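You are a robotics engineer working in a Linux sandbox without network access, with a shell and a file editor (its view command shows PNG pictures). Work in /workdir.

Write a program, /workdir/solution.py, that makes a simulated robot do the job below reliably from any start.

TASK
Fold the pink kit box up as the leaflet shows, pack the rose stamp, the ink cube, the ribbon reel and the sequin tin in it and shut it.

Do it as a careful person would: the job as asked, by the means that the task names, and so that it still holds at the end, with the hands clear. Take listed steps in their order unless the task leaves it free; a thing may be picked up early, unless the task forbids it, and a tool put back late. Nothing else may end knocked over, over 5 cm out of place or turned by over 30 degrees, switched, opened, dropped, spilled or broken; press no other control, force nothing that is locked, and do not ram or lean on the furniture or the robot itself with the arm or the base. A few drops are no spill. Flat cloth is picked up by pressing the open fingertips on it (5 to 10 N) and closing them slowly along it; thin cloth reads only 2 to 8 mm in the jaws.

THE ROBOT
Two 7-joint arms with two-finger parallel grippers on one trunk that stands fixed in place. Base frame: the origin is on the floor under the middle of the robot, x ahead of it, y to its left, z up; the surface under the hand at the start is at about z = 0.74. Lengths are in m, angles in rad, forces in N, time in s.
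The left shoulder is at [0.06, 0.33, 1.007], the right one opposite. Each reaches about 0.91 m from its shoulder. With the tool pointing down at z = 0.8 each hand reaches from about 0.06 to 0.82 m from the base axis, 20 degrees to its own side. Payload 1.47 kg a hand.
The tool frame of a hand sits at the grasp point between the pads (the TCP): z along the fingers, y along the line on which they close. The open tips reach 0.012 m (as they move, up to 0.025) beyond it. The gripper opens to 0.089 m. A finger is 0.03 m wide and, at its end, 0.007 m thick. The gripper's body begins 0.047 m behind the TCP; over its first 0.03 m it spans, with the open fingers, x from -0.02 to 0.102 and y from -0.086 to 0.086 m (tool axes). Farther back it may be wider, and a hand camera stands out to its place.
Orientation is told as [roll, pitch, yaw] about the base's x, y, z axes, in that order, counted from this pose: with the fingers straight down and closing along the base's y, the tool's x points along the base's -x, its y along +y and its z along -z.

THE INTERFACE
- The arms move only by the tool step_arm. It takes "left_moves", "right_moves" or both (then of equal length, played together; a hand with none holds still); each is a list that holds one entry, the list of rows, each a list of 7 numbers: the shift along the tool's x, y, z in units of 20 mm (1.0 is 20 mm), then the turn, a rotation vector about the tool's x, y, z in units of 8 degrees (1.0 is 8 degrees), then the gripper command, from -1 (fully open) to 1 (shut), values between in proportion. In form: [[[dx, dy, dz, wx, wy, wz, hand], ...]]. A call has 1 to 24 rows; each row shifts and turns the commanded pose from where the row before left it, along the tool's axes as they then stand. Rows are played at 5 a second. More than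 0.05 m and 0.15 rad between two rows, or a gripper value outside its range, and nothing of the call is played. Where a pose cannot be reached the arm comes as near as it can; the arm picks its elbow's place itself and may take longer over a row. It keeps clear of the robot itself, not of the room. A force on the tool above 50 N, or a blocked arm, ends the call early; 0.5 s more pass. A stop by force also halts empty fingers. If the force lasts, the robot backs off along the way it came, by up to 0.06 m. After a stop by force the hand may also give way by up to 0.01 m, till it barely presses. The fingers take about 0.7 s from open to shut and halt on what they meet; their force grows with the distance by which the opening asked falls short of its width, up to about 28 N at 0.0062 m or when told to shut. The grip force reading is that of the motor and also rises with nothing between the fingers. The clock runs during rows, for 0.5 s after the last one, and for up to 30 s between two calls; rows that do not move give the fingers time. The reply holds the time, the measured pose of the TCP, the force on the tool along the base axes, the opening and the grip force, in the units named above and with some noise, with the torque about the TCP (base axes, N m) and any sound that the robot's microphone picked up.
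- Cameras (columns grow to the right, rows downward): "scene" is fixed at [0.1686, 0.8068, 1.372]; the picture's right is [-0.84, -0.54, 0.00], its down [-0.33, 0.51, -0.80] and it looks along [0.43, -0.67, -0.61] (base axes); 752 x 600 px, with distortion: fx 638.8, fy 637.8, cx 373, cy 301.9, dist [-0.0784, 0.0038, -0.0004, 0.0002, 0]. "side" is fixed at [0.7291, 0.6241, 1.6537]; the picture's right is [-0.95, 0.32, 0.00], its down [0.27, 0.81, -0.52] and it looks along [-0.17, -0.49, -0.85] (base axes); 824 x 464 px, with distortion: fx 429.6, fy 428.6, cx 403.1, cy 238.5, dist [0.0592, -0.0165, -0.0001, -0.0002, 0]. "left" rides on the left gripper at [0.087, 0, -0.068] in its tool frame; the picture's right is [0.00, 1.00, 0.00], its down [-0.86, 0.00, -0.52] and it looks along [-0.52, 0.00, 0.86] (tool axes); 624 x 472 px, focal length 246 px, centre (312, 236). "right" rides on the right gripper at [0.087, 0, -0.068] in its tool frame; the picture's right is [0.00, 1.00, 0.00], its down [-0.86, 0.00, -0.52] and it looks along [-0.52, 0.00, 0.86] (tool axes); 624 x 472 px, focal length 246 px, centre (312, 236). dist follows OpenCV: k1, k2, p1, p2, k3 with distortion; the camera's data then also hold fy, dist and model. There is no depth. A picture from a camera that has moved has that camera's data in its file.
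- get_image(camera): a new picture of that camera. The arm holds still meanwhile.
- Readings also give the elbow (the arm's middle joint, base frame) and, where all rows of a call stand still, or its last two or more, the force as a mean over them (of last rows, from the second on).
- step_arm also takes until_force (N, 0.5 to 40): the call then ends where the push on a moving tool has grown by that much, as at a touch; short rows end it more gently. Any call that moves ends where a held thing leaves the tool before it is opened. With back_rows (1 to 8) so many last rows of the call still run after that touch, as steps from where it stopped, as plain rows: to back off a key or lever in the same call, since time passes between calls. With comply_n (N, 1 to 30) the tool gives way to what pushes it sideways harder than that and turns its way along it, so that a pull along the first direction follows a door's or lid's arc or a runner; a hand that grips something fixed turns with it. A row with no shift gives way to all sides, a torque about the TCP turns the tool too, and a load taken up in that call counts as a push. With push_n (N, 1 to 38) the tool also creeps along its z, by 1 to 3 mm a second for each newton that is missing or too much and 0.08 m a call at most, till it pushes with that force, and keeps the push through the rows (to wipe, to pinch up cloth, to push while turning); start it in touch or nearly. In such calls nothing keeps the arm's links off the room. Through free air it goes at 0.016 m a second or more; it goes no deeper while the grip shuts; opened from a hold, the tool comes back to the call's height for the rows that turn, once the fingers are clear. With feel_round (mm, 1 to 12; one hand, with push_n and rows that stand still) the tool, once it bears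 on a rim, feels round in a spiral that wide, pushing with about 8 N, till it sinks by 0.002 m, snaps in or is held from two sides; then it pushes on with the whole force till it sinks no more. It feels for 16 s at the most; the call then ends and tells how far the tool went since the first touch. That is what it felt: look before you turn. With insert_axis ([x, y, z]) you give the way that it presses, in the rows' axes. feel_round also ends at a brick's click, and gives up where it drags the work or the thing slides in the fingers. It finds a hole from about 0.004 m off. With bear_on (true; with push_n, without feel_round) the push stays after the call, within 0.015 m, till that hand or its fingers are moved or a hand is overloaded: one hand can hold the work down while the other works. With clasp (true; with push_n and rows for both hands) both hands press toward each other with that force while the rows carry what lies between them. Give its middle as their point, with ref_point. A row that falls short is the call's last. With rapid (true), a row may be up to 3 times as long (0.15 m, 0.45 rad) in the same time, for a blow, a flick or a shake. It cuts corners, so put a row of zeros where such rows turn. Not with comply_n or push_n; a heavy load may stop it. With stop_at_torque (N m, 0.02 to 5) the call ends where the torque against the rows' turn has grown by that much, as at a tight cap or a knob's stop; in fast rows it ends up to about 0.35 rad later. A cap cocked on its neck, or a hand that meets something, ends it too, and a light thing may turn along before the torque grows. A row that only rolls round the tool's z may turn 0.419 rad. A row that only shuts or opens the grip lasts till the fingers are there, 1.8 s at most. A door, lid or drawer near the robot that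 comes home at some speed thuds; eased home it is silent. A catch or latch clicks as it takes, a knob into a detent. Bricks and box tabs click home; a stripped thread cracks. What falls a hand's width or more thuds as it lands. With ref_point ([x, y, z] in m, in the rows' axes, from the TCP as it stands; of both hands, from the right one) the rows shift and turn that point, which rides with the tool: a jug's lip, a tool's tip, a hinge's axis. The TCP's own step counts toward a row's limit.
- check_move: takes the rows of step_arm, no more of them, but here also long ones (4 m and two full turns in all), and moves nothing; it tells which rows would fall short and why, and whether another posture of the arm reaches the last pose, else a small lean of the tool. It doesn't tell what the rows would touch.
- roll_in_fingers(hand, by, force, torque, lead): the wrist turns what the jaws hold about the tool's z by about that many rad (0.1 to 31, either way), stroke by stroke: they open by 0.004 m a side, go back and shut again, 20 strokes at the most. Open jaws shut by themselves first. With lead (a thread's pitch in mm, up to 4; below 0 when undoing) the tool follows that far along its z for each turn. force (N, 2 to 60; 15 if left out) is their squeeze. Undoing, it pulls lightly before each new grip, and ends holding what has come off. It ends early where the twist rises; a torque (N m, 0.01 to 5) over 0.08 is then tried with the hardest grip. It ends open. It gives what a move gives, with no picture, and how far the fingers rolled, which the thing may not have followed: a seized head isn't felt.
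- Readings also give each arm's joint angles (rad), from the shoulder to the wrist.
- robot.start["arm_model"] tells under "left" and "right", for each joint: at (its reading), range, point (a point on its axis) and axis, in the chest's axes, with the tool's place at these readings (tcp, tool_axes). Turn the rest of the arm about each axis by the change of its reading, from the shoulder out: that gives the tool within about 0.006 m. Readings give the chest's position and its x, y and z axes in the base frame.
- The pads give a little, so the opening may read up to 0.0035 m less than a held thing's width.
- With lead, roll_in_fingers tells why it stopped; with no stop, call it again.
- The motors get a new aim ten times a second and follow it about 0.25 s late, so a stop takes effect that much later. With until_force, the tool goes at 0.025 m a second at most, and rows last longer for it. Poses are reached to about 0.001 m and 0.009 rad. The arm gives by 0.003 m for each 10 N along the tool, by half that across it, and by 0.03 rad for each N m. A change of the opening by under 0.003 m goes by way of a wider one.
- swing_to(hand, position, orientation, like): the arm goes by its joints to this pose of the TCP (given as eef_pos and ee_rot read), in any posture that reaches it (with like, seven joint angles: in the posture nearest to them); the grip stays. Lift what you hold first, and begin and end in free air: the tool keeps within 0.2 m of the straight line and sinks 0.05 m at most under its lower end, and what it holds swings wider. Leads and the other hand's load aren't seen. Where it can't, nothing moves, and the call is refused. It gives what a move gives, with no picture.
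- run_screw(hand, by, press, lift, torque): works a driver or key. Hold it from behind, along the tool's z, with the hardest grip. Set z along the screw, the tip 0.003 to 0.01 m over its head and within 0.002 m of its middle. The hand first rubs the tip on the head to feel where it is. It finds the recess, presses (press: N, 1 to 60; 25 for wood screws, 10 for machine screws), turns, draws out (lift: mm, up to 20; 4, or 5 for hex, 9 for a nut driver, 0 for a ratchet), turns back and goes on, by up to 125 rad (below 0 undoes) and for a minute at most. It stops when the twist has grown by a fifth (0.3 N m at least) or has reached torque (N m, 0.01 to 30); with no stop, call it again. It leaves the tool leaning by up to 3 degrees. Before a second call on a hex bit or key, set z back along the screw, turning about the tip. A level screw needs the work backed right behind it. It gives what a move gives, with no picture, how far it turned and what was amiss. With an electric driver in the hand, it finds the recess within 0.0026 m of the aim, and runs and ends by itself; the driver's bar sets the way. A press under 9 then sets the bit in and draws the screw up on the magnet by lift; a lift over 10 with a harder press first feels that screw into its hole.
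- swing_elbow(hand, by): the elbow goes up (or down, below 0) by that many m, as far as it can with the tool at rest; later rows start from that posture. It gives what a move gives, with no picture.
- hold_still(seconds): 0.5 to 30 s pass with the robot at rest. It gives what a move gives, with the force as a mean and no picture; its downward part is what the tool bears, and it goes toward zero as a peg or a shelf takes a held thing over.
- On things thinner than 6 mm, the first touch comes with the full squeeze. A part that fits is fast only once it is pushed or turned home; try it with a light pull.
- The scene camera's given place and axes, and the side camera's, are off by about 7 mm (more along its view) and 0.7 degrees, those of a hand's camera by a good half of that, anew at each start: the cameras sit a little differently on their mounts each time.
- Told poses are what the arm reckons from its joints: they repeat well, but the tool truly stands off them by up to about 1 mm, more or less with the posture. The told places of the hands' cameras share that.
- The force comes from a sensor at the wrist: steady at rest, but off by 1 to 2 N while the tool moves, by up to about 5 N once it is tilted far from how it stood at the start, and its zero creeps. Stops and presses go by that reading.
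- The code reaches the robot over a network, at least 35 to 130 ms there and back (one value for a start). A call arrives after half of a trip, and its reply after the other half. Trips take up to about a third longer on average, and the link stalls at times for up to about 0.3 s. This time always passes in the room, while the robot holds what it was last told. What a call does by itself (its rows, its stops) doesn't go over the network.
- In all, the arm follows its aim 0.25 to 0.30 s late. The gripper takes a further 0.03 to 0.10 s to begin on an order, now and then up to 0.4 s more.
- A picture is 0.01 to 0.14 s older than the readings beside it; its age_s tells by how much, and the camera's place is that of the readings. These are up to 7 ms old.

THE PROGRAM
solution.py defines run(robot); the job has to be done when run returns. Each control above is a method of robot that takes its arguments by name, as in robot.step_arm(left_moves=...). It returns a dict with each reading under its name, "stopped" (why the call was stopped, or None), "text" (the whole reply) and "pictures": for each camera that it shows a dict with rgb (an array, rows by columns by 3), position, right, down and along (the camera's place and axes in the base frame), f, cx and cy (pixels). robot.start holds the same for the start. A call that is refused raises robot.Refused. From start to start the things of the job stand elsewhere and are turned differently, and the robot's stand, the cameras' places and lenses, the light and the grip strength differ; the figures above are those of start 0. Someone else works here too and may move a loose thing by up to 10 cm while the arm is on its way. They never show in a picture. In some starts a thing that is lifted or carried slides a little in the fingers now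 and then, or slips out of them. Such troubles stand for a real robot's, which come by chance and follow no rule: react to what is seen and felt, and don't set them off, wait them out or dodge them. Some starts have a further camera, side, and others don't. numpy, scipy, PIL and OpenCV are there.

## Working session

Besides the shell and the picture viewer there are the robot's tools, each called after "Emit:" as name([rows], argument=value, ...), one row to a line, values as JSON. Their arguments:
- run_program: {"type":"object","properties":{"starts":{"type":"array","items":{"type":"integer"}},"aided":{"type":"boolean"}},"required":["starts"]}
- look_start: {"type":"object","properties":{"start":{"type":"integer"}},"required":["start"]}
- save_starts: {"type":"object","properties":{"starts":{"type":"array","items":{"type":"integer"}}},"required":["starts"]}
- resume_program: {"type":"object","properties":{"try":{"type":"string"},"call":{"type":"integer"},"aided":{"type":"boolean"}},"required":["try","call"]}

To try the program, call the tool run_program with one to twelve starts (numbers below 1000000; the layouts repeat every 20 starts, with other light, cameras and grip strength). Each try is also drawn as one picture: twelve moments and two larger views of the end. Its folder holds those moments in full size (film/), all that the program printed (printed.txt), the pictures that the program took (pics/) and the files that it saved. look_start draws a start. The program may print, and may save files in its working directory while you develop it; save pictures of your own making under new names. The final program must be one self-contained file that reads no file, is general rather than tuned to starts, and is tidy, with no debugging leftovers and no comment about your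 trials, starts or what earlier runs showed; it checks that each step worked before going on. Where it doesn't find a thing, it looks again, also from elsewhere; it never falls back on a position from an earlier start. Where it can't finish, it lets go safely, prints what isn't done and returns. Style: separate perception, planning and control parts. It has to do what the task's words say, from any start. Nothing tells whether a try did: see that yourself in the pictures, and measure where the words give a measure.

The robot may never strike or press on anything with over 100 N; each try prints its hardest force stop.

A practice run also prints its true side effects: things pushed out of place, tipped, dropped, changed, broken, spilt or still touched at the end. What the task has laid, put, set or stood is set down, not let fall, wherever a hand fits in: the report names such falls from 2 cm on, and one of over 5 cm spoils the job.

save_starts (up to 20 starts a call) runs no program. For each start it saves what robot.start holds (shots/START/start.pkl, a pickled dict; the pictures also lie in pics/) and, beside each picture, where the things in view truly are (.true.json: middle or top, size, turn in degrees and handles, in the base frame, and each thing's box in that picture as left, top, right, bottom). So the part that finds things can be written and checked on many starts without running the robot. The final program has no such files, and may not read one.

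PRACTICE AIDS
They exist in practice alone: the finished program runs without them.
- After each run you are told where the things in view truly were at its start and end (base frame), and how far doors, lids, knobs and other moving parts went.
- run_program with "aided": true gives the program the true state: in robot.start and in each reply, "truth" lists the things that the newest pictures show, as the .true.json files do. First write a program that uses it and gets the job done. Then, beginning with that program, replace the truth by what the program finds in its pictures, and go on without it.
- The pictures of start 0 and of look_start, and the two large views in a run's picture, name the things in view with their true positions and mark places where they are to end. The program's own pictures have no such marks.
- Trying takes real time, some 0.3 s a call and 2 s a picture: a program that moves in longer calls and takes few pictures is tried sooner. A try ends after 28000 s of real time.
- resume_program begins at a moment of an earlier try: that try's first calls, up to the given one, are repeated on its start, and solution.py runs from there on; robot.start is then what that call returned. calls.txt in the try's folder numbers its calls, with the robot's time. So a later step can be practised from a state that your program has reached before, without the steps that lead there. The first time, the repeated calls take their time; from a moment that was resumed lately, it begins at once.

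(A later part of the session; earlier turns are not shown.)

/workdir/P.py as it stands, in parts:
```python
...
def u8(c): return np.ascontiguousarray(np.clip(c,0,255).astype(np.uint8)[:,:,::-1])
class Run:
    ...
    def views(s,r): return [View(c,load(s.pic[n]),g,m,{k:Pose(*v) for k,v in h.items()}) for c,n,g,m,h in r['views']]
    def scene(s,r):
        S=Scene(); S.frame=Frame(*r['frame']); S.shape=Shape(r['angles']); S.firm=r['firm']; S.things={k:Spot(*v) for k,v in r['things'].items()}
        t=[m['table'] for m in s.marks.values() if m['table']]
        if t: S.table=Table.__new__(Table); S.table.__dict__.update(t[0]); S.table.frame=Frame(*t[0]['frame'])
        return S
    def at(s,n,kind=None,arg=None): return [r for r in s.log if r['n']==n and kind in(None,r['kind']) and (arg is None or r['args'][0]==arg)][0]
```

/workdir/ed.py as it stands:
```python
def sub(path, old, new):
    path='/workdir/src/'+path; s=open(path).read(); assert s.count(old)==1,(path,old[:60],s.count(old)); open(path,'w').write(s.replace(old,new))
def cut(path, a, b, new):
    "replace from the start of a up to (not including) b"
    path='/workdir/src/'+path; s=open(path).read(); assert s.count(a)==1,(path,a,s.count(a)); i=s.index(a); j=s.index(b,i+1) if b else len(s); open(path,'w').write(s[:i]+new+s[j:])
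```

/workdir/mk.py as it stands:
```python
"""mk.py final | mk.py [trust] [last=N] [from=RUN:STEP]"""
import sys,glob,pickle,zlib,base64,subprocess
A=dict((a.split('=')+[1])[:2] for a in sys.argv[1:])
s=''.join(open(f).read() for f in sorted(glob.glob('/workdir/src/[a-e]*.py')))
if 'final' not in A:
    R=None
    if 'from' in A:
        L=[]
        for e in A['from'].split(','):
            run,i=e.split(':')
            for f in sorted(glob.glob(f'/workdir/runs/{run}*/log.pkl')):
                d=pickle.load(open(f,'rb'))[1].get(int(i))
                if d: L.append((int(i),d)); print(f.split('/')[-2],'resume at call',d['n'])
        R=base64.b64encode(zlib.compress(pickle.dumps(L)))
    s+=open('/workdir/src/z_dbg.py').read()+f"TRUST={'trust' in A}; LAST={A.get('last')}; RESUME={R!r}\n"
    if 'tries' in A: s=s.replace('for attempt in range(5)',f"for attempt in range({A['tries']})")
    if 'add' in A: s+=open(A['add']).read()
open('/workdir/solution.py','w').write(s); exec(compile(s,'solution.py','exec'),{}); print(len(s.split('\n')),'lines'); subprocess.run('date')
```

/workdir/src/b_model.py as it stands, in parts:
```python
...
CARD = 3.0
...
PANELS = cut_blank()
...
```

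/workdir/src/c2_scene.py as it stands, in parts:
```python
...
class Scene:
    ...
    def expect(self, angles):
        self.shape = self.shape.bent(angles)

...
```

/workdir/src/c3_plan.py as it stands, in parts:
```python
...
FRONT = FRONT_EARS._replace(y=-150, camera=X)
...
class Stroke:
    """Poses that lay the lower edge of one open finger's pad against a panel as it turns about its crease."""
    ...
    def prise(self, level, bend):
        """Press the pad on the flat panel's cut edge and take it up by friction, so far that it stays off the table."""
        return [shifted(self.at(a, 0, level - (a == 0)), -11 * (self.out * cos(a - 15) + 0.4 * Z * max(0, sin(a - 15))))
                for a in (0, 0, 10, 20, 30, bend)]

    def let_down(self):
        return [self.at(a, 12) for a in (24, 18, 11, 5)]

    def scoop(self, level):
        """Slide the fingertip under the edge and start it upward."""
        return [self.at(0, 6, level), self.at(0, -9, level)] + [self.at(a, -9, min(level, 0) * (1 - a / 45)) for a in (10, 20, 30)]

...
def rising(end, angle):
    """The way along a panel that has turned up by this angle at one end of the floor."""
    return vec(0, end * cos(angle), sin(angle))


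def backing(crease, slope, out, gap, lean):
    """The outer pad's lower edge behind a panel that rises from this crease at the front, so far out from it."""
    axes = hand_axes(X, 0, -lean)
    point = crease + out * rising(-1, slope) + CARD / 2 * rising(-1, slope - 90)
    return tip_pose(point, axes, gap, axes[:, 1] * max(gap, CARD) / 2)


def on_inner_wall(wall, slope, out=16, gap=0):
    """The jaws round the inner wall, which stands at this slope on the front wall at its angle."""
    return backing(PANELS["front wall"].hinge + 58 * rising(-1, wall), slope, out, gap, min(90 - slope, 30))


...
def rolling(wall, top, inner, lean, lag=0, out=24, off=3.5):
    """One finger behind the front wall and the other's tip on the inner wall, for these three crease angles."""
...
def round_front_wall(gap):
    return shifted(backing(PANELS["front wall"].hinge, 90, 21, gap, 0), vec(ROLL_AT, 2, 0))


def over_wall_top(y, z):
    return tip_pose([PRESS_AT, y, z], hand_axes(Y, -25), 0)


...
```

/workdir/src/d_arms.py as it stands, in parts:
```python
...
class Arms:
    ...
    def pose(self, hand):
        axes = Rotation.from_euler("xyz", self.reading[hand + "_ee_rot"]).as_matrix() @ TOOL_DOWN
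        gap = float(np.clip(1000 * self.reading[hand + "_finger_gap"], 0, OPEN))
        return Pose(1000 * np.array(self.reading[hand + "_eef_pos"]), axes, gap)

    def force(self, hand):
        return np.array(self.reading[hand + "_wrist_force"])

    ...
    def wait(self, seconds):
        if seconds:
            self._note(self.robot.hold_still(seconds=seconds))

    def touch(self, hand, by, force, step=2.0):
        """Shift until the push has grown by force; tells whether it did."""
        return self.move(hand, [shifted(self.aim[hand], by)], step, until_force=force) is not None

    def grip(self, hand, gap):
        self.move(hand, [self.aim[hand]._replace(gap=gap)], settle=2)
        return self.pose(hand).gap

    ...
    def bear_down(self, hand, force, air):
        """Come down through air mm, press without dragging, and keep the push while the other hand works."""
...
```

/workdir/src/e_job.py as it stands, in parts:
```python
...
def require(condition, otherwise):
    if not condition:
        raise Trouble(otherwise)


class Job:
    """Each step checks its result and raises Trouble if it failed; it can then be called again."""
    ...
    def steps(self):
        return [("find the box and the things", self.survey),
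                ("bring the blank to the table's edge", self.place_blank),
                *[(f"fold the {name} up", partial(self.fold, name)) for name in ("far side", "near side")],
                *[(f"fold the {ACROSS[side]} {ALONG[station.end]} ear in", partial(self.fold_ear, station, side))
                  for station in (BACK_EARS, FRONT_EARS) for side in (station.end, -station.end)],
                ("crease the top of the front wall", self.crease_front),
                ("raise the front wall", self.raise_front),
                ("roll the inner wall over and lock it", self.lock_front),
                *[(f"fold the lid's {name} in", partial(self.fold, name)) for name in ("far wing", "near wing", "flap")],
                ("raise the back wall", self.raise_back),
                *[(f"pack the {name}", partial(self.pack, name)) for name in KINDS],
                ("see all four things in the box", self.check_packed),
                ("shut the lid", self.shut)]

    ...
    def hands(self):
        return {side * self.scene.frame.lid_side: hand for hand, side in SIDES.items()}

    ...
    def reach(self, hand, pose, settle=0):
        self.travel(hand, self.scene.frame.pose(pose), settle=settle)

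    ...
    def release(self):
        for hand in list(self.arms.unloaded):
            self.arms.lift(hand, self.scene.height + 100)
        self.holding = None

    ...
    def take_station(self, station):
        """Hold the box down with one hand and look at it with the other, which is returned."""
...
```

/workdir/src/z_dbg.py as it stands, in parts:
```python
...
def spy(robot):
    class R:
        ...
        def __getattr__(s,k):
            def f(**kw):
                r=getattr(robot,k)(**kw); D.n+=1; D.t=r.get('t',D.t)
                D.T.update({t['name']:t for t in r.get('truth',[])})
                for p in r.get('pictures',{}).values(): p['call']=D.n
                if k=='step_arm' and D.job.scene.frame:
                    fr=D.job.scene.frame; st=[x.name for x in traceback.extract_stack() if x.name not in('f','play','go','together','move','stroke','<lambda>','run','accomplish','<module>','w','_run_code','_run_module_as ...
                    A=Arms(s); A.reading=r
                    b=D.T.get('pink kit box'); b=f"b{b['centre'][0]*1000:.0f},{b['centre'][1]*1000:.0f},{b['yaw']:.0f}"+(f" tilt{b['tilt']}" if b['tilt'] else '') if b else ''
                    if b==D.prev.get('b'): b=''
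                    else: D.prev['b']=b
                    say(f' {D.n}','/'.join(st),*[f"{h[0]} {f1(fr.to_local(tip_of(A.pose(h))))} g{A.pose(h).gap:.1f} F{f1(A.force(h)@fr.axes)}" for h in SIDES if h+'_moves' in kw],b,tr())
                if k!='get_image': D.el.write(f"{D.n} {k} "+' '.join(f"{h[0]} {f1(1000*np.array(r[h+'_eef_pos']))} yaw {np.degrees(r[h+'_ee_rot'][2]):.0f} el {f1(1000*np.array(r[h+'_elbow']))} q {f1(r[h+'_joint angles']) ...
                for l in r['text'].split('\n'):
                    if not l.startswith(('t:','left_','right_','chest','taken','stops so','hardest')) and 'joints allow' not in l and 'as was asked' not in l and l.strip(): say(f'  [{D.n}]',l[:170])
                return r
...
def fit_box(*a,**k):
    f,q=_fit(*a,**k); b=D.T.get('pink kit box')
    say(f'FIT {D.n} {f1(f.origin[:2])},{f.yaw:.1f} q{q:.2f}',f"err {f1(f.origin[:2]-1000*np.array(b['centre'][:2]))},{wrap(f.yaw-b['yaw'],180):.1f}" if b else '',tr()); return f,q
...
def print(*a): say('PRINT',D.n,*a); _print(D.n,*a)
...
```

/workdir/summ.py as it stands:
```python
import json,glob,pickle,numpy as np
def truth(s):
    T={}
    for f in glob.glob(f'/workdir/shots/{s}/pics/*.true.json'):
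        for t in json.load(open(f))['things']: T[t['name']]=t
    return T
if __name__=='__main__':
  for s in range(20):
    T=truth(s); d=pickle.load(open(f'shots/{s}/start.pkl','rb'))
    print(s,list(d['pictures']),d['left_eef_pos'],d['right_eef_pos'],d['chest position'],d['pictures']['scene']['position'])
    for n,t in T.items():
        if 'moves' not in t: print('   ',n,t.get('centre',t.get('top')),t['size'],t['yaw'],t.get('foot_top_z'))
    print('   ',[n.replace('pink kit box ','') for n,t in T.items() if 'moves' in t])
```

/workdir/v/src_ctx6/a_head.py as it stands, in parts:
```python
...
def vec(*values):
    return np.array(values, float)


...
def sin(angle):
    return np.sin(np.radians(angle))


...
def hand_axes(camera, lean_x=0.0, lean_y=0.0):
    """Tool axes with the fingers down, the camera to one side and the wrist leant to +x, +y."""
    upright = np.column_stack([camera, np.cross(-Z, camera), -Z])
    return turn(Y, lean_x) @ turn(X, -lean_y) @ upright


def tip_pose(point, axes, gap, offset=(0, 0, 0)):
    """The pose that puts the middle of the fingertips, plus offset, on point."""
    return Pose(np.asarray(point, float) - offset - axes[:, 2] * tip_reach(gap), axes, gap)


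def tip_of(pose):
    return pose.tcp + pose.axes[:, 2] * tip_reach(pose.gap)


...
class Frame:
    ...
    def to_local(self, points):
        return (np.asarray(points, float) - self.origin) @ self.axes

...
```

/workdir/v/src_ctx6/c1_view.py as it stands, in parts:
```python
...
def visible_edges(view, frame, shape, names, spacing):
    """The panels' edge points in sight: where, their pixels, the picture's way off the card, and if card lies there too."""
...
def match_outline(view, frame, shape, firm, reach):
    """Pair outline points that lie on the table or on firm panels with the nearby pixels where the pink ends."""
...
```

```bash
cd /workdir
cat > x1.py <<'EOF'
FINE=('IW','WT','FW')
def folding_back(top, out):
    return backing(PANELS["wall top"].hinge + 7 * rising(-1, top), top + 100, out, 50, 0)
ROLL_UP = [(38,35,52,45,5), (50,41,59,45,5), (60,43,62,45,3), (75,38,56,45,-1), (90,35,52,45,-5)]
ROLL_OVER = [(90,45,62,45,-6), (90,55,72,40,-7), (90,63,80,28,-8), (90,68,88,12,-7,28), (90,70,95,0,-5,34)]
def crease_front(self):
    arms, hand = self.arms, self.take_station(FRONT)
    stroke = Stroke("inner wall", 0, X)
    level = self.prise(hand, stroke, 40) + 0.5
    self.stroke(hand, stroke.let_down(), 15)
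    self.stroke(hand, stroke.scoop(level), 5)
    self.stroke(hand, [on_inner_wall(0, *s) for s in ((45, 38, 60), (58, 34, 35),(60, 20, 12))], 5, 1, until_force=25)
    require(0.8 < arms.grip(hand, 0) < 8, "the inner wall is not in the jaws")
    self.stroke(hand, [on_inner_wall(0, 90, 20)], 5)
    arms.touch(hand, -19 * Z, 6, 1.5)
    out = self.scene.frame.to_local(tip_of(arms.pose(hand)))[2] - CARD
    self.stroke(hand, [on_inner_wall(0, a, out) for a in (90, 100, 112)], 3, 2, pressing=6)
    for s in ((12,24),(30,26),(48,28),(66,30)):
        self.stroke(hand, [folding_back(*s)], 6, 1)
    self.stroke(hand, [folding_back(30,26), on_inner_wall(0, 75, 24, 30)], 10, 1)
    self.stroke(hand, [on_inner_wall(3, 85, 20, 10)], 10, 1)
    require(0.8 < arms.grip(hand, 0) < 8, "the inner wall is not in the jaws")
    self.stroke(hand, [on_inner_wall(*s, 20) for s in ((24, 100), (46, 112), (68, 122))], 8, 1)
    self.stroke(hand, [on_inner_wall(35, 108, 20)], 12)
    self.arms.grip(hand, 30)
    self.stroke(hand, [on_inner_wall(32, 108, 66, 30)], 20)
    self.scene.expect({"front wall": 30, "wall top": 31, "inner wall": 48})
def lock_front(self):
    arms, hand = self.arms, self.take_station(FRONT)
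    self.reach(hand, rolling(28, 28, 45, 45, 0, 70, 20))
    self.stroke(hand, [rolling(28, 28, 45, 45, 0, 24, 18)], 20)
    for state in ROLL_UP+ROLL_OVER:
        self.stroke(hand, [rolling(*state)], 7)
        require(arms.force(hand)[2] < 32, "the inner wall jams")
    self.stroke(hand, [round_front_wall(13)], 5, 1)
    other = self.hands[1]
    self.release()
    self.stroke(other, [over_wall_top(55, 100), over_wall_top(-84, 85), over_wall_top(-84, 68)], 20)
    arms.bear_down(other, 18, 6)
    for gap in (12, 11, 10, 9):
        self.stroke(hand, [round_front_wall(gap)], 5, 2)
    arms.grip(hand, 30)
    arms.wait(2)
    self.scene.expect({"front wall": 90, "wall top": 90, "inner wall": 90})
Job.crease_front, Job.raise_front, Job.lock_front = crease_front, lambda s: 0, lock_front
EOF
./py mk.py trust tries=1 last=11 from=047_start57:8 add=x1.py
```

```text
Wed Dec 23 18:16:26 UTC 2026
047_start57 resume at call 162
1732 lines
```

Emit:
resume_program(try="047_start57", call=162, aided=true)

```text
start 57: the program ran to its end; ended at 419 s after 53 calls; force stops 0; side effects: kit box roll is still touched; kit box inner is still touched; picture: runs/054_start57/film.png
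truly, at the start (base frame, m): pink kit box middle [0.567, -0.015, 0.741], turned -174.0 degrees; rose stamp middle [0.541, -0.428, 0.751], turned 18.0 degrees; pink kit box inside top [0.568, -0.017, 0.743], turned -174.0 degrees; ink cube middle [0.54, 0.239, 0.75], turned 62.0 degrees; ribbon reel middle [0.455, -0.435, 0.75], turned -65.0 degrees; sequin tin middle [0.557, 0.35, 0.751], turned -29.0 degrees; pink kit box right front ear middle [0.447, 0.088, 0.741], turned to -0.0 degrees (shut 90.0, open 0.0); pink kit box inner wall middle [0.55, 0.156, 0.741], turned to 0.0 degrees (shut 90.0, open 0.0); pink kit box wall top middle [0.553, 0.128, 0.741], turned to -0.0 degrees (shut 90.0, open 0.0); pink kit box right back ear middle [0.47, -0.14, 0.741], turned to 0.0 degrees (shut 90.0, open 0.0); pink kit box front wall middle [0.556, 0.099, 0.741], turned to -0.0 degrees (shut 90.0, open 0.0); pink kit box right lid wing middle [0.492, -0.252, 0.741], turned to 0.0 degrees (shut 90.0, open 0.0); pink kit box right side middle [0.458, -0.026, 0.741], turned to 0.0 degrees (shut 90.0, open 0.0); pink kit box lid middle [0.591, -0.238, 0.741], turned to 0.0 degrees (shut 90.0, open 0.0); pink kit box back wall middle [0.579, -0.129, 0.741], turned to -0.0 degrees (shut 90.0, open 0.0); pink kit box left front ear middle [0.664, 0.111, 0.741], turned to -0.0 degrees (shut 90.0, open 0.0)
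truly, at the end (base frame, m): pink kit box middle [0.442, 0.012, 0.742], turned 180.0 degrees; rose stamp middle [0.541, -0.428, 0.751], turned 18.0 degrees; pink kit box inside top [0.442, 0.01, 0.743], turned 180.0 degrees; ink cube middle [0.587, 0.272, 0.75], turned 60.0 degrees; ribbon reel middle [0.455, -0.435, 0.75], turned -65.0 degrees; sequin tin middle [0.557, 0.35, 0.751], turned -29.0 degrees; pink kit box left front ear middle [0.499, 0.097, 0.768], turned to 89.6 degrees (shut 90.0, open 0.0); pink kit box wall top middle [0.443, 0.098, 0.795], turned to 48.6 degrees (shut 90.0, open 0.0); pink kit box inner wall middle [0.443, 0.086, 0.774], turned to 107.9 degrees (shut 90.0, open 0.0); pink kit box front wall middle [0.443, 0.101, 0.767], turned to 89.7 degrees (shut 90.0, open 0.0); pink kit box right front ear middle [0.387, 0.098, 0.768], turned to 89.6 degrees (shut 90.0, open 0.0); pink kit box left side middle [0.528, 0.011, 0.767], turned to 87.3 degrees (shut 90.0, open 0.0); pink kit box right side middle [0.358, 0.012, 0.767], turned to 88.7 degrees (shut 90.0, open 0.0); pink kit box left back ear middle [0.499, -0.077, 0.768], turned to 83.8 degrees (shut 90.0, open 0.0); pink kit box right back ear middle [0.386, -0.076, 0.768], turned to 86.3 degrees (shut 90.0, open 0.0); pink kit box back wall middle [0.442, -0.103, 0.742], turned to -0.2 degrees (shut 90.0, open 0.0)
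truly, parts that move: pink kit box right front ear turns from 90 (shut) to 0 (open) degrees: -0 at the start, -0 to 90 on the way, 89.6 at the end; pink kit box inner wall turns from 90 (shut) to 0 (open) degrees: 0 at the start, 0 to 146.8 on the way, 107.9 at the end; pink kit box wall top turns from 90 (shut) to 0 (open) degrees: -0 at the start, -0.7 to 48.8 on the way, 48.6 at the end; pink kit box right back ear turns from 90 (shut) to 0 (open) degrees: 0 at the start, 0 to 86.4 on the way, 86.3 at the end; pink kit box front wall turns from 90 (shut) to 0 (open) degrees: -0 at the start, -0.1 to 90.5 on the way, 89.7 at the end; pink kit box right lid wing turns from 90 (shut) to 0 (open) degrees: 0 at the start, 0 to 0 on the way, 0 at the end; pink kit box right side turns from 90 (shut) to 0 (open) degrees: 0 at the start, 0 to 89.4 on the way, 88.7 at the end; pink kit box lid turns from 90 (shut) to 0 (open) degrees: 0 at the start, 0 to 0 on the way, 0 at the end
215 DONE t 419
```

```bash
cd /workdir && ./lg 054 8 11
```

```text
STEP 8 crease the top of the front wall call 162 t 0
F165 q0.94 err 0.3,-0.1,-0.1 
 167 touch l -0.9,-160.0,3.4 g88.9 F0.4,0.3,-0.2  
 168 prise l 0.6,-151.1,3.5 g89.0 F-1.1,-6.7,3.3  
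 169 prise l 0.6,-138.2,34.5 g89.0 F-1.2,-14.4,6.8 b442,11,180 IW=23.1 WT=15.0
 170 crease_front l 0.4,-164.0,8.3 g88.9 F0.5,0.4,-0.1  IW=6.5 WT=0.1
 171 crease_front l 0.3,-143.4,22.8 g89.0 F-0.2,-9.5,1.8  IW=18.6 WT=10.2
 172 crease_front l 0.7,-154.3,22.1 g12.8 F0.2,-2.5,0.1  IW=17.8 WT=10.6 FW=15.1
 173 grip l 0.4,-151.3,21.8 g6.4 F1.5,3.0,0.0  IW=27.5 WT=14.4 FW=11.2
 174 crease_front l 0.4,-147.0,21.8 g5.5 F1.2,1.9,1.1  IW=63.5 WT=13.4 FW=7.7
 175 touch l 1.0,-145.5,8.1 g2.9 F1.7,4.6,1.1  IW=80.1 WT=7.2 FW=1.4
 176 crease_front l 0.9,-144.1,6.4 g3.3 F2.4,3.4,6.1  IW=105.4 WT=6.7 FW=-0.1
 177 crease_front l -1.4,-117.9,24.4 g50.8 F-0.2,-3.5,0.1  IW=82.9 WT=6.1 FW=10.6
 178 crease_front l -1.1,-111.4,23.8 g51.7 F-1.1,-7.4,1.4  IW=103.8 WT=9.7 FW=11.6
 179 crease_front l -0.0,-100.6,22.3 g51.3 F0.4,-3.9,1.9  IW=128.6 WT=9.4 FW=5.7
 180 crease_front l -0.3,-91.9,16.5 g50.8 F0.7,-2.7,1.8  IW=146.8 WT=8.4 FW=1.3
 181 crease_front l -0.8,-141.4,27.2 g29.7 F0.3,0.7,-0.2  IW=74.9 WT=1.4 FW=0.6
 182 crease_front l -0.2,-147.0,23.7 g10.3 F0.5,-0.0,0.2  IW=78.0 FW=1.4
 183 grip l -0.5,-147.0,24.3 g2.9 F0.1,0.3,0.5  IW=81.6 WT=1.9 FW=2.1
 184 crease_front l -0.5,-102.2,70.7 g3.3 F-0.7,-2.3,-0.1  IW=58.1 WT=1.4 FW=63.6 LFE=85 RFE=86
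 185 crease_front l -0.4,-129.8,53.0 g3.3 F-1.3,2.6,-1.8  IW=73.8 FW=33.1 LFE=83 RFE=84
 186 grip l -0.6,-132.0,51.9 g29.9 F0.5,0.4,0.1  FW=29.1
 187 crease_front l -0.6,-106.3,89.4 g29.9 F0.6,0.3,-0.1  
STEP 9 raise the front wall call 187 t 376
STEP 10 roll the inner wall over and lock it call 187 t 376
F190 q0.30 err 0.5,1.0,0.4 
 192 lock_front l 39.7,-162.0,46.8 g20.9 F0.4,0.5,0.1  
 193 lock_front l 39.0,-135.8,45.8 g33.2 F0.1,-0.3,0.3  IW=86.6 WT=1.7 FW=33.8
 194 lock_front l 39.8,-118.1,47.5 g33.2 F0.9,-0.8,0.8  IW=97.9 WT=3.2 FW=45.2
 195 lock_front l 39.0,-106.3,47.0 g31.7 F1.0,-1.8,0.2  IW=105.4 WT=4.1 FW=50.3
 196 lock_front l 39.3,-92.7,50.2 g31.9 F-0.0,-3.2,1.1  IW=99.0 WT=3.2 FW=66.9 LS=82 RS=85 LFE=85 RFE=86
 197 lock_front l 39.6,-78.7,46.7 g36.3 F2.3,-2.0,0.0  IW=95.1 WT=2.6 FW=83.4 LFE=88 RFE=89
 198 lock_front l 39.1,-76.9,38.6 g39.6 F-0.6,-1.6,5.8  IW=105.8 WT=4.7 FW=82.2
 199 lock_front l 39.0,-76.9,34.6 g34.1 F-1.4,-0.1,8.8  IW=118.3 WT=3.5 FW=85.2 LS=86
 200 lock_front l 39.2,-78.1,30.5 g23.1 F1.5,2.8,1.5  IW=135.3 WT=7.7 FW=90.0 LS=88 RS=88
 201 lock_front l 39.2,-79.0,30.9 g19.6 F-1.8,1.5,9.8  IW=134.7 WT=14.8 FW=90.5 LFE=90
 202 lock_front l 39.8,-79.7,27.4 g18.7 F-1.1,1.7,10.4  IW=131.7 WT=25.3
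 203 lock_front l 40.0,-80.7,25.8 g16.7 F-0.6,1.4,8.6  IW=130.1 WT=31.5
  [204] stopped in row 8 (right hand): the held thing left the tool; the commanded pose is now the measured one
 206 lock_front r -57.4,-84.8,69.2 g0.0 F-0.2,-0.2,0.2  WT=38.7
 207 bear_down r -58.8,-83.2,59.8 g0.0 F0.7,-0.8,6.6  
 208 bear_down r -59.0,-84.0,59.2 g0.0 F-3.0,2.6,17.4 b442,11,180 tilt1 IW=126.5 WT=40.2
 209 bear_down r -58.9,-83.1,58.9 g0.0 F0.9,0.1,17.2 b442,11,180 IW=126.0 WT=41.5
 210 lock_front l 40.3,-81.7,24.5 g14.1 F0.7,-0.2,-0.2  IW=125.6 WT=42.5
 211 lock_front l 40.3,-82.5,24.5 g13.2 F0.7,1.2,0.1  IW=125.1 WT=44.8
 212 lock_front l 40.2,-82.7,24.5 g12.8 F0.8,0.1,0.1  IW=124.5 WT=46.4
 213 lock_front l 40.1,-83.3,24.4 g12.1 F0.8,1.8,0.0 b442,12,180 IW=123.9 WT=48.8 RS=89 RFE=90
 214 grip l 40.0,-83.2,25.1 g29.7 F0.5,1.2,0.9  IW=108.0 FW=89.7
PRINT 215 DONE t 419
```

```bash
cd /workdir && for s in 49 50 57 59; do echo == $s; ./lg 047_start$s 2 8 | grep -E 'LS=|RS=|STEP|BE=|FE=' | sed -E 's/ [lr] [-0-9.,]+ g[0-9.]+ F[-0-9.,]+//; s/STEP ([0-9]+) .* t /S\1 t/; s/fold_ear/e/; s/b[0-9]+,[-0-9]+,[-0-9]+//; s/F[0-9]+ q.*err [-0-9.,]+/F/' | tr -s '\n ' ' '; echo; done; ./lg 047_start59 2 4; ./lg 047_start59 11 13 | grep -E 'LW=|RW='
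```

```text
== 49
S2 t129 75 prise RS=8 78 fold RS=32 79 fold RS=138 RFE=-6 RBE=-6 81 fold RS=84 RFE=-1 RBE=-1 S3 t189 100 fold LS=27 101 fold LS=142 LFE=-15 LBE=-15 103 fold LS=86 LFE=-11 LBE=-11 S4 t242 121 e RS=87 RBE=159 122 e RS=84 RBE=84 S5 t272 130 e LBE=158 131 e LBE=84 S6 t286 148 e LFE=159 149 e LFE=84 S7 t315 157 e RS=87 RFE=158 158 e RS=84 RFE=84 S8 t331 
== 50
S2 t121 75 prise RS=6 113 prise RS=40 114 prise RS=16 116 fold RS=36 117 fold RS=139 RFE=-8 RBE=-8 119 fold RS=84 RFE=-1 RBE=-1 S3 t273 138 fold LS=28 139 fold LS=143 LFE=-17 LBE=-17 141 fold LS=88 LFE=-13 LBE=-13 S4 t325 160 e RS=88 RBE=160 161 e RS=84 RBE=84 S5 t354 169 e LBE=159 170 e LBE=84 S6 t369 189 e LFE=160 190 e LFE=85 S7 t400 198 e RS=89 RFE=158 199 e RS=85 RFE=83 S8 t415 
== 57
S2 t129 75 prise LS=7 78 fold LS=32 79 fold LS=138 LFE=-7 LBE=-7 81 fold LS=84 LFE=-1 LBE=-1 S3 t188 101 fold RS=27 102 fold RS=143 RFE=-17 RBE=-17 104 fold RS=87 RFE=-13 RBE=-13 S4 t241 122 e LS=87 LBE=159 123 e LS=83 LBE=84 S5 t270 131 e RBE=160 132 e RBE=86 S6 t285 149 e RFE=159 150 e RFE=84 S7 t312 158 e LS=88 LFE=158 159 e LS=84 LFE=83 S8 t326 
== 59
S2 t146 91 prise RS=32 92 prise RS=10 94 fold RS=33 95 fold RS=139 RFE=-8 RBE=-8 97 fold RS=84 RFE=-1 RBE=-1 S3 t206 115 fold LS=28 116 fold LS=144 LFE=-18 LBE=-18 118 fold LS=88 LFE=-13 LBE=-13 S4 t256 137 e RS=87 RBE=159 138 e RS=84 RBE=84 S5 t286 146 e LBE=160 147 e LBE=84 S6 t300 165 e LFE=159 166 e LFE=84 S7 t329 174 e RS=88 RFE=159 175 e RS=85 RFE=84 S8 t343 
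STEP 2 fold the far side up call 75 t 146
F79 q0.94 err 0.2,-1.5,-0.0 
F87 q0.96 err -0.2,-1.2,-0.3 
 89 touch r 101.2,-9.8,3.1 g88.8 F-0.5,0.2,0.2  
 90 prise r 89.5,-10.0,3.4 g88.8 F5.1,0.7,1.2  
 91 prise r 79.3,-12.1,30.7 g89.0 F8.0,-1.4,-0.4 b440,-82,0 RS=32
 92 prise r 100.6,-10.2,7.9 g88.8 F-0.0,-0.2,0.8  RS=10
 93 fold r 100.4,-62.4,5.8 g88.8 F-0.3,0.5,0.3  
 94 fold r 79.2,-62.2,24.6 g88.8 F4.0,0.7,-2.1  RS=33
 95 fold r 28.4,-61.2,29.0 g45.9 F3.1,-0.9,10.0  RS=139 RFE=-8 RBE=-8
 97 fold r 53.0,-62.3,65.8 g48.3 F-0.4,0.1,0.1  RS=84 RFE=-1 RBE=-1
F100 q0.95 err -0.0,-1.1,-0.0 
MEASURE 100 far side 84.0 true 84.2
STEP 3 fold the near side up call 100 t 206
F105 q0.98 err 0.3,-0.9,0.1 
F112 q0.92 err -0.3,-1.0,0.2 
 114 fold r -102.0,-61.6,7.9 g88.3 F-0.6,0.2,0.3  
 115 fold r -82.8,-63.6,21.1 g88.8 F-5.5,0.0,-2.9 b441,-82,1 LS=28
 116 fold r -24.2,-61.6,28.1 g46.7 F-6.2,-2.3,13.9  LS=144 LFE=-18 LBE=-18
 118 fold r -54.0,-62.0,65.9 g48.1 F-0.1,0.0,-0.1 b442,-82,1 LS=88 LFE=-13 LBE=-13
F121 q0.92 err -0.3,-1.0,-0.2 
MEASURE 121 near side 88.0 true 87.5
STEP 4 fold the far back ear in call 121 t 256
 234 prise l 77.6,232.1,4.5 g89.0 F9.6,-0.4,0.4  RW=2
 235 prise l 69.0,233.6,26.2 g89.0 F9.2,1.3,-0.6 b446,-81,2 RW=32
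 236 prise l 89.4,232.7,7.3 g88.8 F0.5,-0.0,0.0  RW=10
 238 fold l 68.4,276.0,20.7 g88.8 F5.6,-1.2,-2.3  RW=34
 239 fold l 28.2,275.6,16.9 g45.6 F0.9,0.3,5.0  RW=154
 241 fold l 46.3,276.6,55.0 g45.1 F0.2,-0.3,-0.3  RW=93
 260 fold l -71.8,277.0,15.5 g88.8 F-6.8,-0.6,-2.9 b445,-82,1 LW=26
 261 fold l -26.3,275.2,16.3 g44.8 F-0.6,-0.7,4.5 b445,-83,0 LW=154
 263 fold l -47.3,275.6,54.7 g44.3 F-0.0,-0.2,-0.1  LW=93
```

```bash
cd /workdir
cat > x1.py <<'EOF'
FINE=('IW','WT','FW')
ROLL_AT=0
def on_inner_wall(wall, slope, out=26, gap=45):
    return backing(PANELS["front wall"].hinge + 58 * rising(-1, wall), slope, out, gap, np.clip(90 - slope, 0, 30))
def sweeping(slant, out):
    axes = hand_axes(X, 0, 12)
    closing, point = -axes[:, 1], vec(0, 10, 0) + out * rising(1, slant - 90)
    gap = point @ closing
    return tip_pose(vec(0, -90.5, 52.5) + point, axes, gap, closing * gap / 2)
ROLL_UP = [(70,6,14,45,3,20), (92,14,16,45,5,20), (92,35,15,45,5,20), (90,58,15,45,3,21)]
ROLL_OVER = [(90,80,15,45,-2,22), (90,95,25,40,-4,24), (90,97,42,20,-4,30), (90,97,52,0,-3,36)]
def crease_front(self):
    arms, hand = self.arms, self.take_station(FRONT)
    stroke = Stroke("inner wall", 0, X)
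    level = self.prise(hand, stroke, 40) + 0.5
    self.stroke(hand, stroke.let_down(), 15)
    self.stroke(hand, stroke.scoop(level), 5)
    for s in ((0,45,38,60),(15,50,30),(40,68),(65,88),(92,112),(65,80),(42,58),(42,58,75)):
        self.stroke(hand, [on_inner_wall(*s)], 6, until_force=25)
    self.scene.expect({"front wall": 45, "wall top": 1, "inner wall": 7})
def lock_front(self):
    arms, hand = self.arms, self.take_station(FRONT)
    self.reach(hand, rolling(38, 0, 7, 45, 0, 70, 30))
    self.stroke(hand, [rolling(38, 0, 7, 45, 0, 20, 14)], 20)
    for state in ROLL_UP+ROLL_OVER:
        self.stroke(hand, [rolling(*state)], 7)
        require(arms.force(hand)[2] < 32, "the inner wall jams")
    for s in ((30,40),(20,41),(14,40),(8,39),(4,38),(0,37),(-2,36),(-4,36),(-6,36),(-8,36),(-10,36),(-12,36),(-14,36)):
        self.stroke(hand, [sweeping(*s)], 3, 2)
    self.stroke(hand, [sweeping(10,36)._replace(gap=35)], 3, 2)
    self.scene.expect({"front wall": 90, "wall top": 90, "inner wall": 90})
    self.reach(hand, tip_pose([0, -84, 64], hand_axes(-Y), 0))
    arms.touch(hand, -28 * Z, 25, 1.5)
Job.crease_front, Job.raise_front, Job.lock_front = crease_front, lambda s: 0, lock_front
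EOF
./py - <<'EOF'
from ed import *
sub('z_dbg.py','''g{A.pose(h).gap:.1f} F''','''g{A.pose(h).gap:.1f}/{r[h+'_grip_force']:.0f} F''')
EOF
./py mk.py trust tries=1 last=11 from=047_start57:8 add=x1.py
```

```text
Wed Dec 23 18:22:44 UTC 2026
047_start57 resume at call 162
1721 lines
```

Emit:
resume_program(try="047_start57", call=162, aided=true)

```text
start 57: the program ran to its end; ended at 381 s after 31 calls; force stops 1, the hardest at 53 N; side effects: kit box inner is still touched; picture: runs/055_start57/film.png
truly, at the start (base frame, m): pink kit box middle [0.567, -0.015, 0.741], turned -174.0 degrees; rose stamp middle [0.541, -0.428, 0.751], turned 18.0 degrees; pink kit box inside top [0.568, -0.017, 0.743], turned -174.0 degrees; ink cube middle [0.54, 0.239, 0.75], turned 62.0 degrees; ribbon reel middle [0.455, -0.435, 0.75], turned -65.0 degrees; sequin tin middle [0.557, 0.35, 0.751], turned -29.0 degrees; pink kit box right front ear middle [0.447, 0.088, 0.741], turned to -0.0 degrees (shut 90.0, open 0.0); pink kit box inner wall middle [0.55, 0.156, 0.741], turned to 0.0 degrees (shut 90.0, open 0.0); pink kit box wall top middle [0.553, 0.128, 0.741], turned to -0.0 degrees (shut 90.0, open 0.0); pink kit box right back ear middle [0.47, -0.14, 0.741], turned to 0.0 degrees (shut 90.0, open 0.0); pink kit box front wall middle [0.556, 0.099, 0.741], turned to -0.0 degrees (shut 90.0, open 0.0); pink kit box right lid wing middle [0.492, -0.252, 0.741], turned to 0.0 degrees (shut 90.0, open 0.0); pink kit box right side middle [0.458, -0.026, 0.741], turned to 0.0 degrees (shut 90.0, open 0.0); pink kit box lid middle [0.591, -0.238, 0.741], turned to 0.0 degrees (shut 90.0, open 0.0); pink kit box back wall middle [0.579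, -0.129, 0.741], turned to -0.0 degrees (shut 90.0, open 0.0); pink kit box left front ear middle [0.664, 0.111, 0.741], turned to -0.0 degrees (shut 90.0, open 0.0)
truly, at the end (base frame, m): pink kit box middle [0.443, 0.009, 0.741], turned 180.0 degrees; rose stamp middle [0.541, -0.428, 0.751], turned 18.0 degrees; pink kit box inside top [0.443, 0.007, 0.743], turned 180.0 degrees; ink cube middle [0.587, 0.272, 0.75], turned 60.0 degrees; ribbon reel middle [0.455, -0.435, 0.75], turned -65.0 degrees; sequin tin middle [0.557, 0.35, 0.751], turned -29.0 degrees; pink kit box inner wall middle [0.444, 0.113, 0.816], turned to 24.4 degrees (shut 90.0, open 0.0); pink kit box wall top middle [0.444, 0.123, 0.79], turned to 27.5 degrees (shut 90.0, open 0.0); pink kit box front wall middle [0.444, 0.11, 0.764], turned to 61.0 degrees (shut 90.0, open 0.0); pink kit box left front ear middle [0.502, 0.097, 0.77], turned to 84.3 degrees (shut 90.0, open 0.0); pink kit box right front ear middle [0.387, 0.098, 0.77], turned to 84.9 degrees (shut 90.0, open 0.0); pink kit box left back ear middle [0.501, -0.08, 0.77], turned to 83.8 degrees (shut 90.0, open 0.0); pink kit box right back ear middle [0.384, -0.078, 0.77], turned to 86.3 degrees (shut 90.0, open 0.0); pink kit box left side middle [0.53, 0.008, 0.767], turned to 83.4 degrees (shut 90.0, open 0.0); pink kit box right side middle [0.357, 0.01, 0.767], turned to 84.5 degrees (shut 90.0, open 0.0); pink kit box back wall middle [0.442, -0.106, 0.741], turned to 0.0 degrees (shut 90.0, open 0.0)
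truly, parts that move: pink kit box right front ear turns from 90 (shut) to 0 (open) degrees: -0 at the start, -0 to 112.7 on the way, 84.9 at the end; pink kit box inner wall turns from 90 (shut) to 0 (open) degrees: 0 at the start, 0 to 45.3 on the way, 24.4 at the end; pink kit box wall top turns from 90 (shut) to 0 (open) degrees: -0 at the start, -0.7 to 53.7 on the way, 27.5 at the end; pink kit box right back ear turns from 90 (shut) to 0 (open) degrees: 0 at the start, 0 to 86.4 on the way, 86.3 at the end; pink kit box front wall turns from 90 (shut) to 0 (open) degrees: -0 at the start, -0.1 to 92.1 on the way, 61 at the end; pink kit box right lid wing turns from 90 (shut) to 0 (open) degrees: 0 at the start, 0 to 0 on the way, 0 at the end; pink kit box right side turns from 90 (shut) to 0 (open) degrees: 0 at the start, 0 to 86.7 on the way, 84.5 at the end; pink kit box lid turns from 90 (shut) to 0 (open) degrees: 0 at the start, 0 to 0 on the way, 0 at the end
191 Could not roll the inner wall over and lock it: stopped in row 3 (left hand): the force on the tool passed its limit at 53 N (the readings are from after the stop); the commanded pose is now the measured one
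193 GAVE UP roll the inner wall over and lock it
```

```bash
cd /workdir && ./lg 055 8 11
```

```text
STEP 8 crease the top of the front wall call 162 t 0
F165 q0.94 err 0.3,-0.1,-0.1 
 167 touch l -0.8,-160.1,3.3 g88.9/0 F0.2,-0.0,-0.1  
 168 prise l 0.5,-151.2,3.4 g89.0/0 F-0.9,-6.7,2.9  
 169 prise l 0.3,-137.9,34.3 g89.0/0 F-2.4,-13.8,6.2 b442,10,180 IW=22.8 WT=15.1
 170 crease_front l 0.7,-163.9,8.2 g88.9/0 F0.5,0.3,-0.1  IW=6.5 WT=0.9
 171 crease_front l 0.7,-142.8,23.0 g89.0/0 F-0.1,-9.4,2.0  IW=17.8 WT=10.6 FW=0.6
 172 crease_front l 0.6,-148.9,42.8 g60.1/0 F-0.5,-0.9,-1.0  IW=14.8 WT=9.1 FW=11.6
 173 crease_front l 0.7,-146.6,50.3 g45.1/1 F1.3,-0.5,-1.3  IW=17.1 WT=11.5 FW=17.7
 174 crease_front l 0.6,-124.6,70.6 g45.5/1 F-0.1,-1.6,-0.6  IW=16.6 WT=10.9 FW=37.3
 175 crease_front l 0.9,-94.1,80.9 g45.1/1 F-0.5,-1.1,-0.1  IW=14.7 WT=9.1 FW=62.0 RFE=86
 176 crease_front l 0.8,-56.7,84.5 g45.1/0 F-0.4,-1.0,0.3  IW=11.9 WT=6.7 FW=89.4 LS=83 LFE=90 RFE=90
 177 crease_front l 1.0,-98.0,83.9 g45.1/0 F0.6,-0.4,0.0  IW=9.2 WT=3.8 FW=63.7 LFE=84 RFE=86
 178 crease_front l 0.6,-128.1,73.4 g45.1/0 F0.5,0.6,-0.4  IW=7.8 WT=2.2 FW=43.6 RFE=84
 179 crease_front l 0.9,-153.9,114.1 g45.1/0 F0.2,0.6,-0.3  FW=42.5
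STEP 9 raise the front wall call 179 t 359
STEP 10 roll the inner wall over and lock it call 179 t 359
F182 q0.33 err 0.5,1.7,0.2 
 184 lock_front l -0.0,-160.6,38.9 g0.0/22 F0.6,0.8,-0.2  
 185 lock_front l 0.6,-117.2,70.4 g7.9/0 F0.1,-0.0,-0.4  WT=3.0 FW=71.7 RS=85 LFE=86 RFE=87
 186 lock_front l 0.8,-88.0,69.0 g20.0/0 F1.6,-1.6,0.5  IW=12.7 WT=8.7 FW=90.6 LFE=91 RFE=92
 187 lock_front l 0.7,-84.7,61.0 g31.2/0 F-0.9,-3.7,4.3  IW=19.5 WT=18.4 FW=91.9 LFE=102 RFE=108
 188 lock_front l 0.9,-80.7,52.2 g38.7/2 F-1.4,-1.7,5.9  WT=38.5 LFE=103 RFE=112
 189 lock_front l 1.0,-77.8,44.1 g42.0/4 F-2.9,-4.4,12.5  IW=24.4 WT=53.7
 190 lock_front l 0.9,-78.6,42.2 g40.5/10 F-9.5,-8.9,30.4  IW=45.3 WT=47.0
 191 lock_front l 2.5,-73.8,48.7 g34.1/0 F1.0,0.5,4.0 b443,10,180 IW=41.8 WT=50.8 FW=91.1 LFE=96 RFE=97
  [191] stopped in row 3 (left hand): the force on the tool passed its limit at 53 N (the readings are from after the stop); the commanded p
PRINT 191 Could not roll the inner wall over and lock it: stopped in row 3 (left hand): the force on the tool passed its limit at 53 N (the 
PRINT 193 GAVE UP roll the inner wall over and lock it
```

```bash
cd /workdir && ./py - <<'EOF'
import re
s=open('x1.py').read()
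s=re.sub(r'ROLL_UP = .*\nROLL_OVER = .*\n','''ROLL_UP = [(70,6,14,45,3,28), (92,14,16,45,5,30), (90,40,18,45,5,32), (88,62,18,45,4,30)]
ROLL_OVER = [(86,82,18,45,2,26), (86,98,20,40,0,22), (90,100,30,30,-2,24), (90,97,45,15,-3,30), (90,97,52,0,-3,36)]
''',s).replace('rolling(38, 0, 7, 45, 0, 20, 14)','rolling(38, 0, 7, 45, 0, 28, 14)')
open('x1.py','w').write(s)
EOF
./py mk.py trust tries=1 last=11 from=047_start57:8 add=x1.py
```

```text
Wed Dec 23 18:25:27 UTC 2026
047_start57 resume at call 162
1721 lines
```

Emit:
resume_program(try="047_start57", call=162, aided=true)

```text
start 57: the program ran to its end; ended at 408 s after 49 calls; force stops 0; side effects: kit box is still touched; kit box roll is still touched; picture: runs/056_start57/film.png
truly, at the start (base frame, m): pink kit box middle [0.567, -0.015, 0.741], turned -174.0 degrees; rose stamp middle [0.541, -0.428, 0.751], turned 18.0 degrees; pink kit box inside top [0.568, -0.017, 0.743], turned -174.0 degrees; ink cube middle [0.54, 0.239, 0.75], turned 62.0 degrees; ribbon reel middle [0.455, -0.435, 0.75], turned -65.0 degrees; sequin tin middle [0.557, 0.35, 0.751], turned -29.0 degrees; pink kit box right front ear middle [0.447, 0.088, 0.741], turned to -0.0 degrees (shut 90.0, open 0.0); pink kit box inner wall middle [0.55, 0.156, 0.741], turned to 0.0 degrees (shut 90.0, open 0.0); pink kit box wall top middle [0.553, 0.128, 0.741], turned to -0.0 degrees (shut 90.0, open 0.0); pink kit box right back ear middle [0.47, -0.14, 0.741], turned to 0.0 degrees (shut 90.0, open 0.0); pink kit box front wall middle [0.556, 0.099, 0.741], turned to -0.0 degrees (shut 90.0, open 0.0); pink kit box right lid wing middle [0.492, -0.252, 0.741], turned to 0.0 degrees (shut 90.0, open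 0.0); pink kit box right side middle [0.458, -0.026, 0.741], turned to 0.0 degrees (shut 90.0, open 0.0); pink kit box lid middle [0.591, -0.238, 0.741], turned to 0.0 degrees (shut 90.0, open 0.0); pink kit box back wall middle [0.579, -0.129, 0.741], turned to -0.0 degrees (shut 90.0, open 0.0); pink kit box left front ear middle [0.664, 0.111, 0.741], turned to -0.0 degrees (shut 90.0, open 0.0)
truly, at the end (base frame, m): pink kit box middle [0.443, 0.012, 0.741], turned 180.0 degrees; rose stamp middle [0.541, -0.428, 0.751], turned 18.0 degrees; pink kit box inside top [0.443, 0.01, 0.743], turned 180.0 degrees; ink cube middle [0.587, 0.272, 0.75], turned 60.0 degrees; ribbon reel middle [0.455, -0.435, 0.75], turned -65.0 degrees; sequin tin middle [0.557, 0.35, 0.751], turned -29.0 degrees; pink kit box wall top middle [0.443, 0.098, 0.793], turned to 88.0 degrees (shut 90.0, open 0.0); pink kit box inner wall middle [0.443, 0.094, 0.768], turned to 91.2 degrees (shut 90.0, open 0.0); pink kit box front wall middle [0.443, 0.101, 0.767], turned to 89.5 degrees (shut 90.0, open 0.0); pink kit box right back ear middle [0.386, -0.075, 0.767], turned to 86.3 degrees (shut 90.0, open 0.0); pink kit box back wall middle [0.442, -0.103, 0.742], turned to 0.4 degrees (shut 90.0, open 0.0); pink kit box left back ear middle [0.498, -0.077, 0.767], turned to 83.8 degrees (shut 90.0, open 0.0); pink kit box left front ear middle [0.498, 0.098, 0.767], turned to 89.6 degrees (shut 90.0, open 0.0); pink kit box right front ear middle [0.388, 0.098, 0.767], turned to 89.6 degrees (shut 90.0, open 0.0); pink kit box right side middle [0.358, 0.012, 0.767], turned to 89.2 degrees (shut 90.0, open 0.0); pink kit box left side middle [0.527, 0.011, 0.767], turned to 89.1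 degrees (shut 90.0, open 0.0)
truly, parts that move: pink kit box right front ear turns from 90 (shut) to 0 (open) degrees: -0 at the start, -0 to 102.8 on the way, 89.6 at the end; pink kit box inner wall turns from 90 (shut) to 0 (open) degrees: 0 at the start, 0 to 110 on the way, 91.2 at the end; pink kit box wall top turns from 90 (shut) to 0 (open) degrees: -0 at the start, -0.7 to 96.7 on the way, 88 at the end; pink kit box right back ear turns from 90 (shut) to 0 (open) degrees: 0 at the start, 0 to 86.4 on the way, 86.3 at the end; pink kit box front wall turns from 90 (shut) to 0 (open) degrees: -0 at the start, -0.1 to 91.4 on the way, 89.5 at the end; pink kit box right lid wing turns from 90 (shut) to 0 (open) degrees: 0 at the start, 0 to 0 on the way, 0 at the end; pink kit box right side turns from 90 (shut) to 0 (open) degrees: 0 at the start, 0 to 90 on the way, 89.2 at the end; pink kit box lid turns from 90 (shut) to 0 (open) degrees: 0 at the start, 0 to 0 on the way, 0 at the end
211 DONE t 408
```

```bash
cd /workdir && ./lg 056 10 11
```

```text
STEP 10 roll the inner wall over and lock it call 179 t 359
F182 q0.33 err 0.5,1.0,0.3 
 184 lock_front l 0.3,-167.0,44.0 g0.0/21 F0.5,0.4,-0.2  
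 185 lock_front l 0.8,-117.5,76.9 g11.2/0 F0.3,-0.2,-0.6  IW=8.9 WT=3.3 FW=72.2 RS=85 LFE=86 RFE=87
 186 lock_front l 0.9,-84.5,73.0 g28.8/0 F-0.0,-2.3,1.1  IW=15.6 WT=10.6 FW=90.6 LFE=91 RFE=92
 187 lock_front l 0.8,-78.3,58.7 g47.5/0 F-0.6,-2.5,3.4  IW=21.6 WT=28.4 FW=91.4 LFE=98 RFE=103
 188 lock_front l 1.0,-74.6,47.1 g51.7/2 F0.2,0.8,4.6  WT=49.3 FW=90.9 RFE=96
 189 lock_front l 1.1,-75.2,38.4 g45.1/3 F1.2,1.7,5.4  IW=24.7 WT=71.8 FW=85.3 LS=86 LFE=91 RFE=90
 190 lock_front l 1.2,-75.6,35.3 g35.6/4 F-0.4,3.5,5.9  IW=35.8 WT=78.4 LS=88 RS=88
 191 lock_front l 1.1,-75.0,31.3 g31.7/3 F-0.8,-0.3,1.3  IW=38.1 WT=89.4 FW=87.4
  [191] stopped in row 2 (left hand): the held thing left the tool; the commanded pose is now the measured one
 192 lock_front l 1.3,-75.6,31.0 g30.8/2 F1.9,4.6,2.1  IW=40.0
 193 lock_front l 1.6,-75.7,27.0 g27.9/2 F0.7,2.7,3.2  IW=50.8 WT=90.5 FW=88.0 LS=89 RS=89
 194 lock_front l 0.9,-75.8,22.6 g27.3/2 F0.9,3.1,1.3  IW=54.1 WT=95.3 FW=88.5
 195 lock_front l 0.4,-78.2,21.7 g37.2/0 F0.3,1.9,2.5  IW=53.5 WT=96.3
 196 lock_front l -0.3,-79.8,18.1 g32.3/3 F0.8,3.2,0.3  IW=60.8
  [196] stopped in row 4 (left hand): the held thing left the tool; the commanded pose is now the measured one
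 197 lock_front l -0.2,-81.6,17.5 g31.9/2 F-0.2,4.1,-0.4  IW=62.5 WT=96.7 FW=88.8
 198 lock_front l -0.1,-81.3,17.5 g30.4/7 F-0.9,6.9,1.2 b442,11,180 IW=63.9 WT=95.9
 199 lock_front l 0.2,-82.3,17.8 g27.5/10 F-1.5,7.1,2.2  IW=75.2 WT=88.0
 200 lock_front l 0.4,-84.1,18.7 g23.5/10 F-1.6,6.8,2.3 b443,11,180 IW=89.6 WT=78.6
 201 lock_front l 0.3,-85.2,18.9 g21.6/10 F0.2,7.0,2.3  IW=97.3 WT=74.0 FW=89.1
 202 lock_front l 0.6,-86.0,19.1 g19.6/10 F-0.8,6.4,1.0  IW=102.8 WT=71.1 FW=89.4
 203 lock_front l 0.6,-87.0,19.3 g17.2/8 F0.4,6.8,0.4  IW=107.4 WT=69.8 FW=89.7
 204 lock_front l 0.6,-87.2,19.2 g17.2/8 F0.4,6.7,0.9  IW=108.0
 205 lock_front l 0.4,-88.1,19.3 g15.2/8 F-1.0,6.5,0.6  IW=109.8 WT=70.2 FW=90.0
 206 lock_front l 0.4,-88.2,19.1 g15.2/10 F1.3,8.4,-1.0  
 207 lock_front l 0.2,-88.2,19.2 g14.7/14 F1.1,8.3,-0.6 b443,12,180 
 208 lock_front l 0.3,-88.4,19.1 g14.7/17 F1.1,9.4,-0.6  FW=90.3
 209 lock_front l 0.5,-86.0,20.2 g35.2/0 F0.4,0.4,0.0  IW=103.1 WT=75.9 FW=89.6
 211 touch l 1.4,-83.9,54.0 g0.0/22 F0.0,0.1,1.6  IW=91.2 WT=88.0
  [211] heard: click, click
PRINT 211 DONE t 408
```

```bash
cd /workdir
cat > v/fitv.py <<'EOF'
from P import *
def show(R,r,name='v/a.png',frame=None):
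    V=R.views(r); S=R.scene(r); f,q=fit_box(V,frame or S.frame,S.shape,S.firm); ims=[]
    for v in V:
        im=u8(v.rgb)
        for names,highest in (([n for n in PANELS if n not in S.firm],2*CARD),(["floor",*S.firm],np.inf)):
            p,px,nr,oc=visible_edges(v,f,S.shape,names,6)
            for a in px[~oc&(p[:,2]<highest)]: cv2.circle(im,tuple(int(round(x)) for x in a),2,(255,0,0),-1)
        p,fo,nr,n=match_outline(v,f,S.shape,S.firm,4)
        for a in fo: cv2.circle(im,tuple(int(round(x)) for x in a),1,(0,255,0),-1)
        print(len(fo),n); ims.append(im)
    cv2.imwrite(name,np.vstack([np.hstack(ims[i:i+2]) for i in range(0,len(ims),2)])); print(q)
if __name__=='__main__':
    R=Run(sys.argv[1]); show(R,R.at(int(sys.argv[2]),'track'))
EOF
./py v/fitv.py 056 182
```

```text
2 2
11 15
0.325
```

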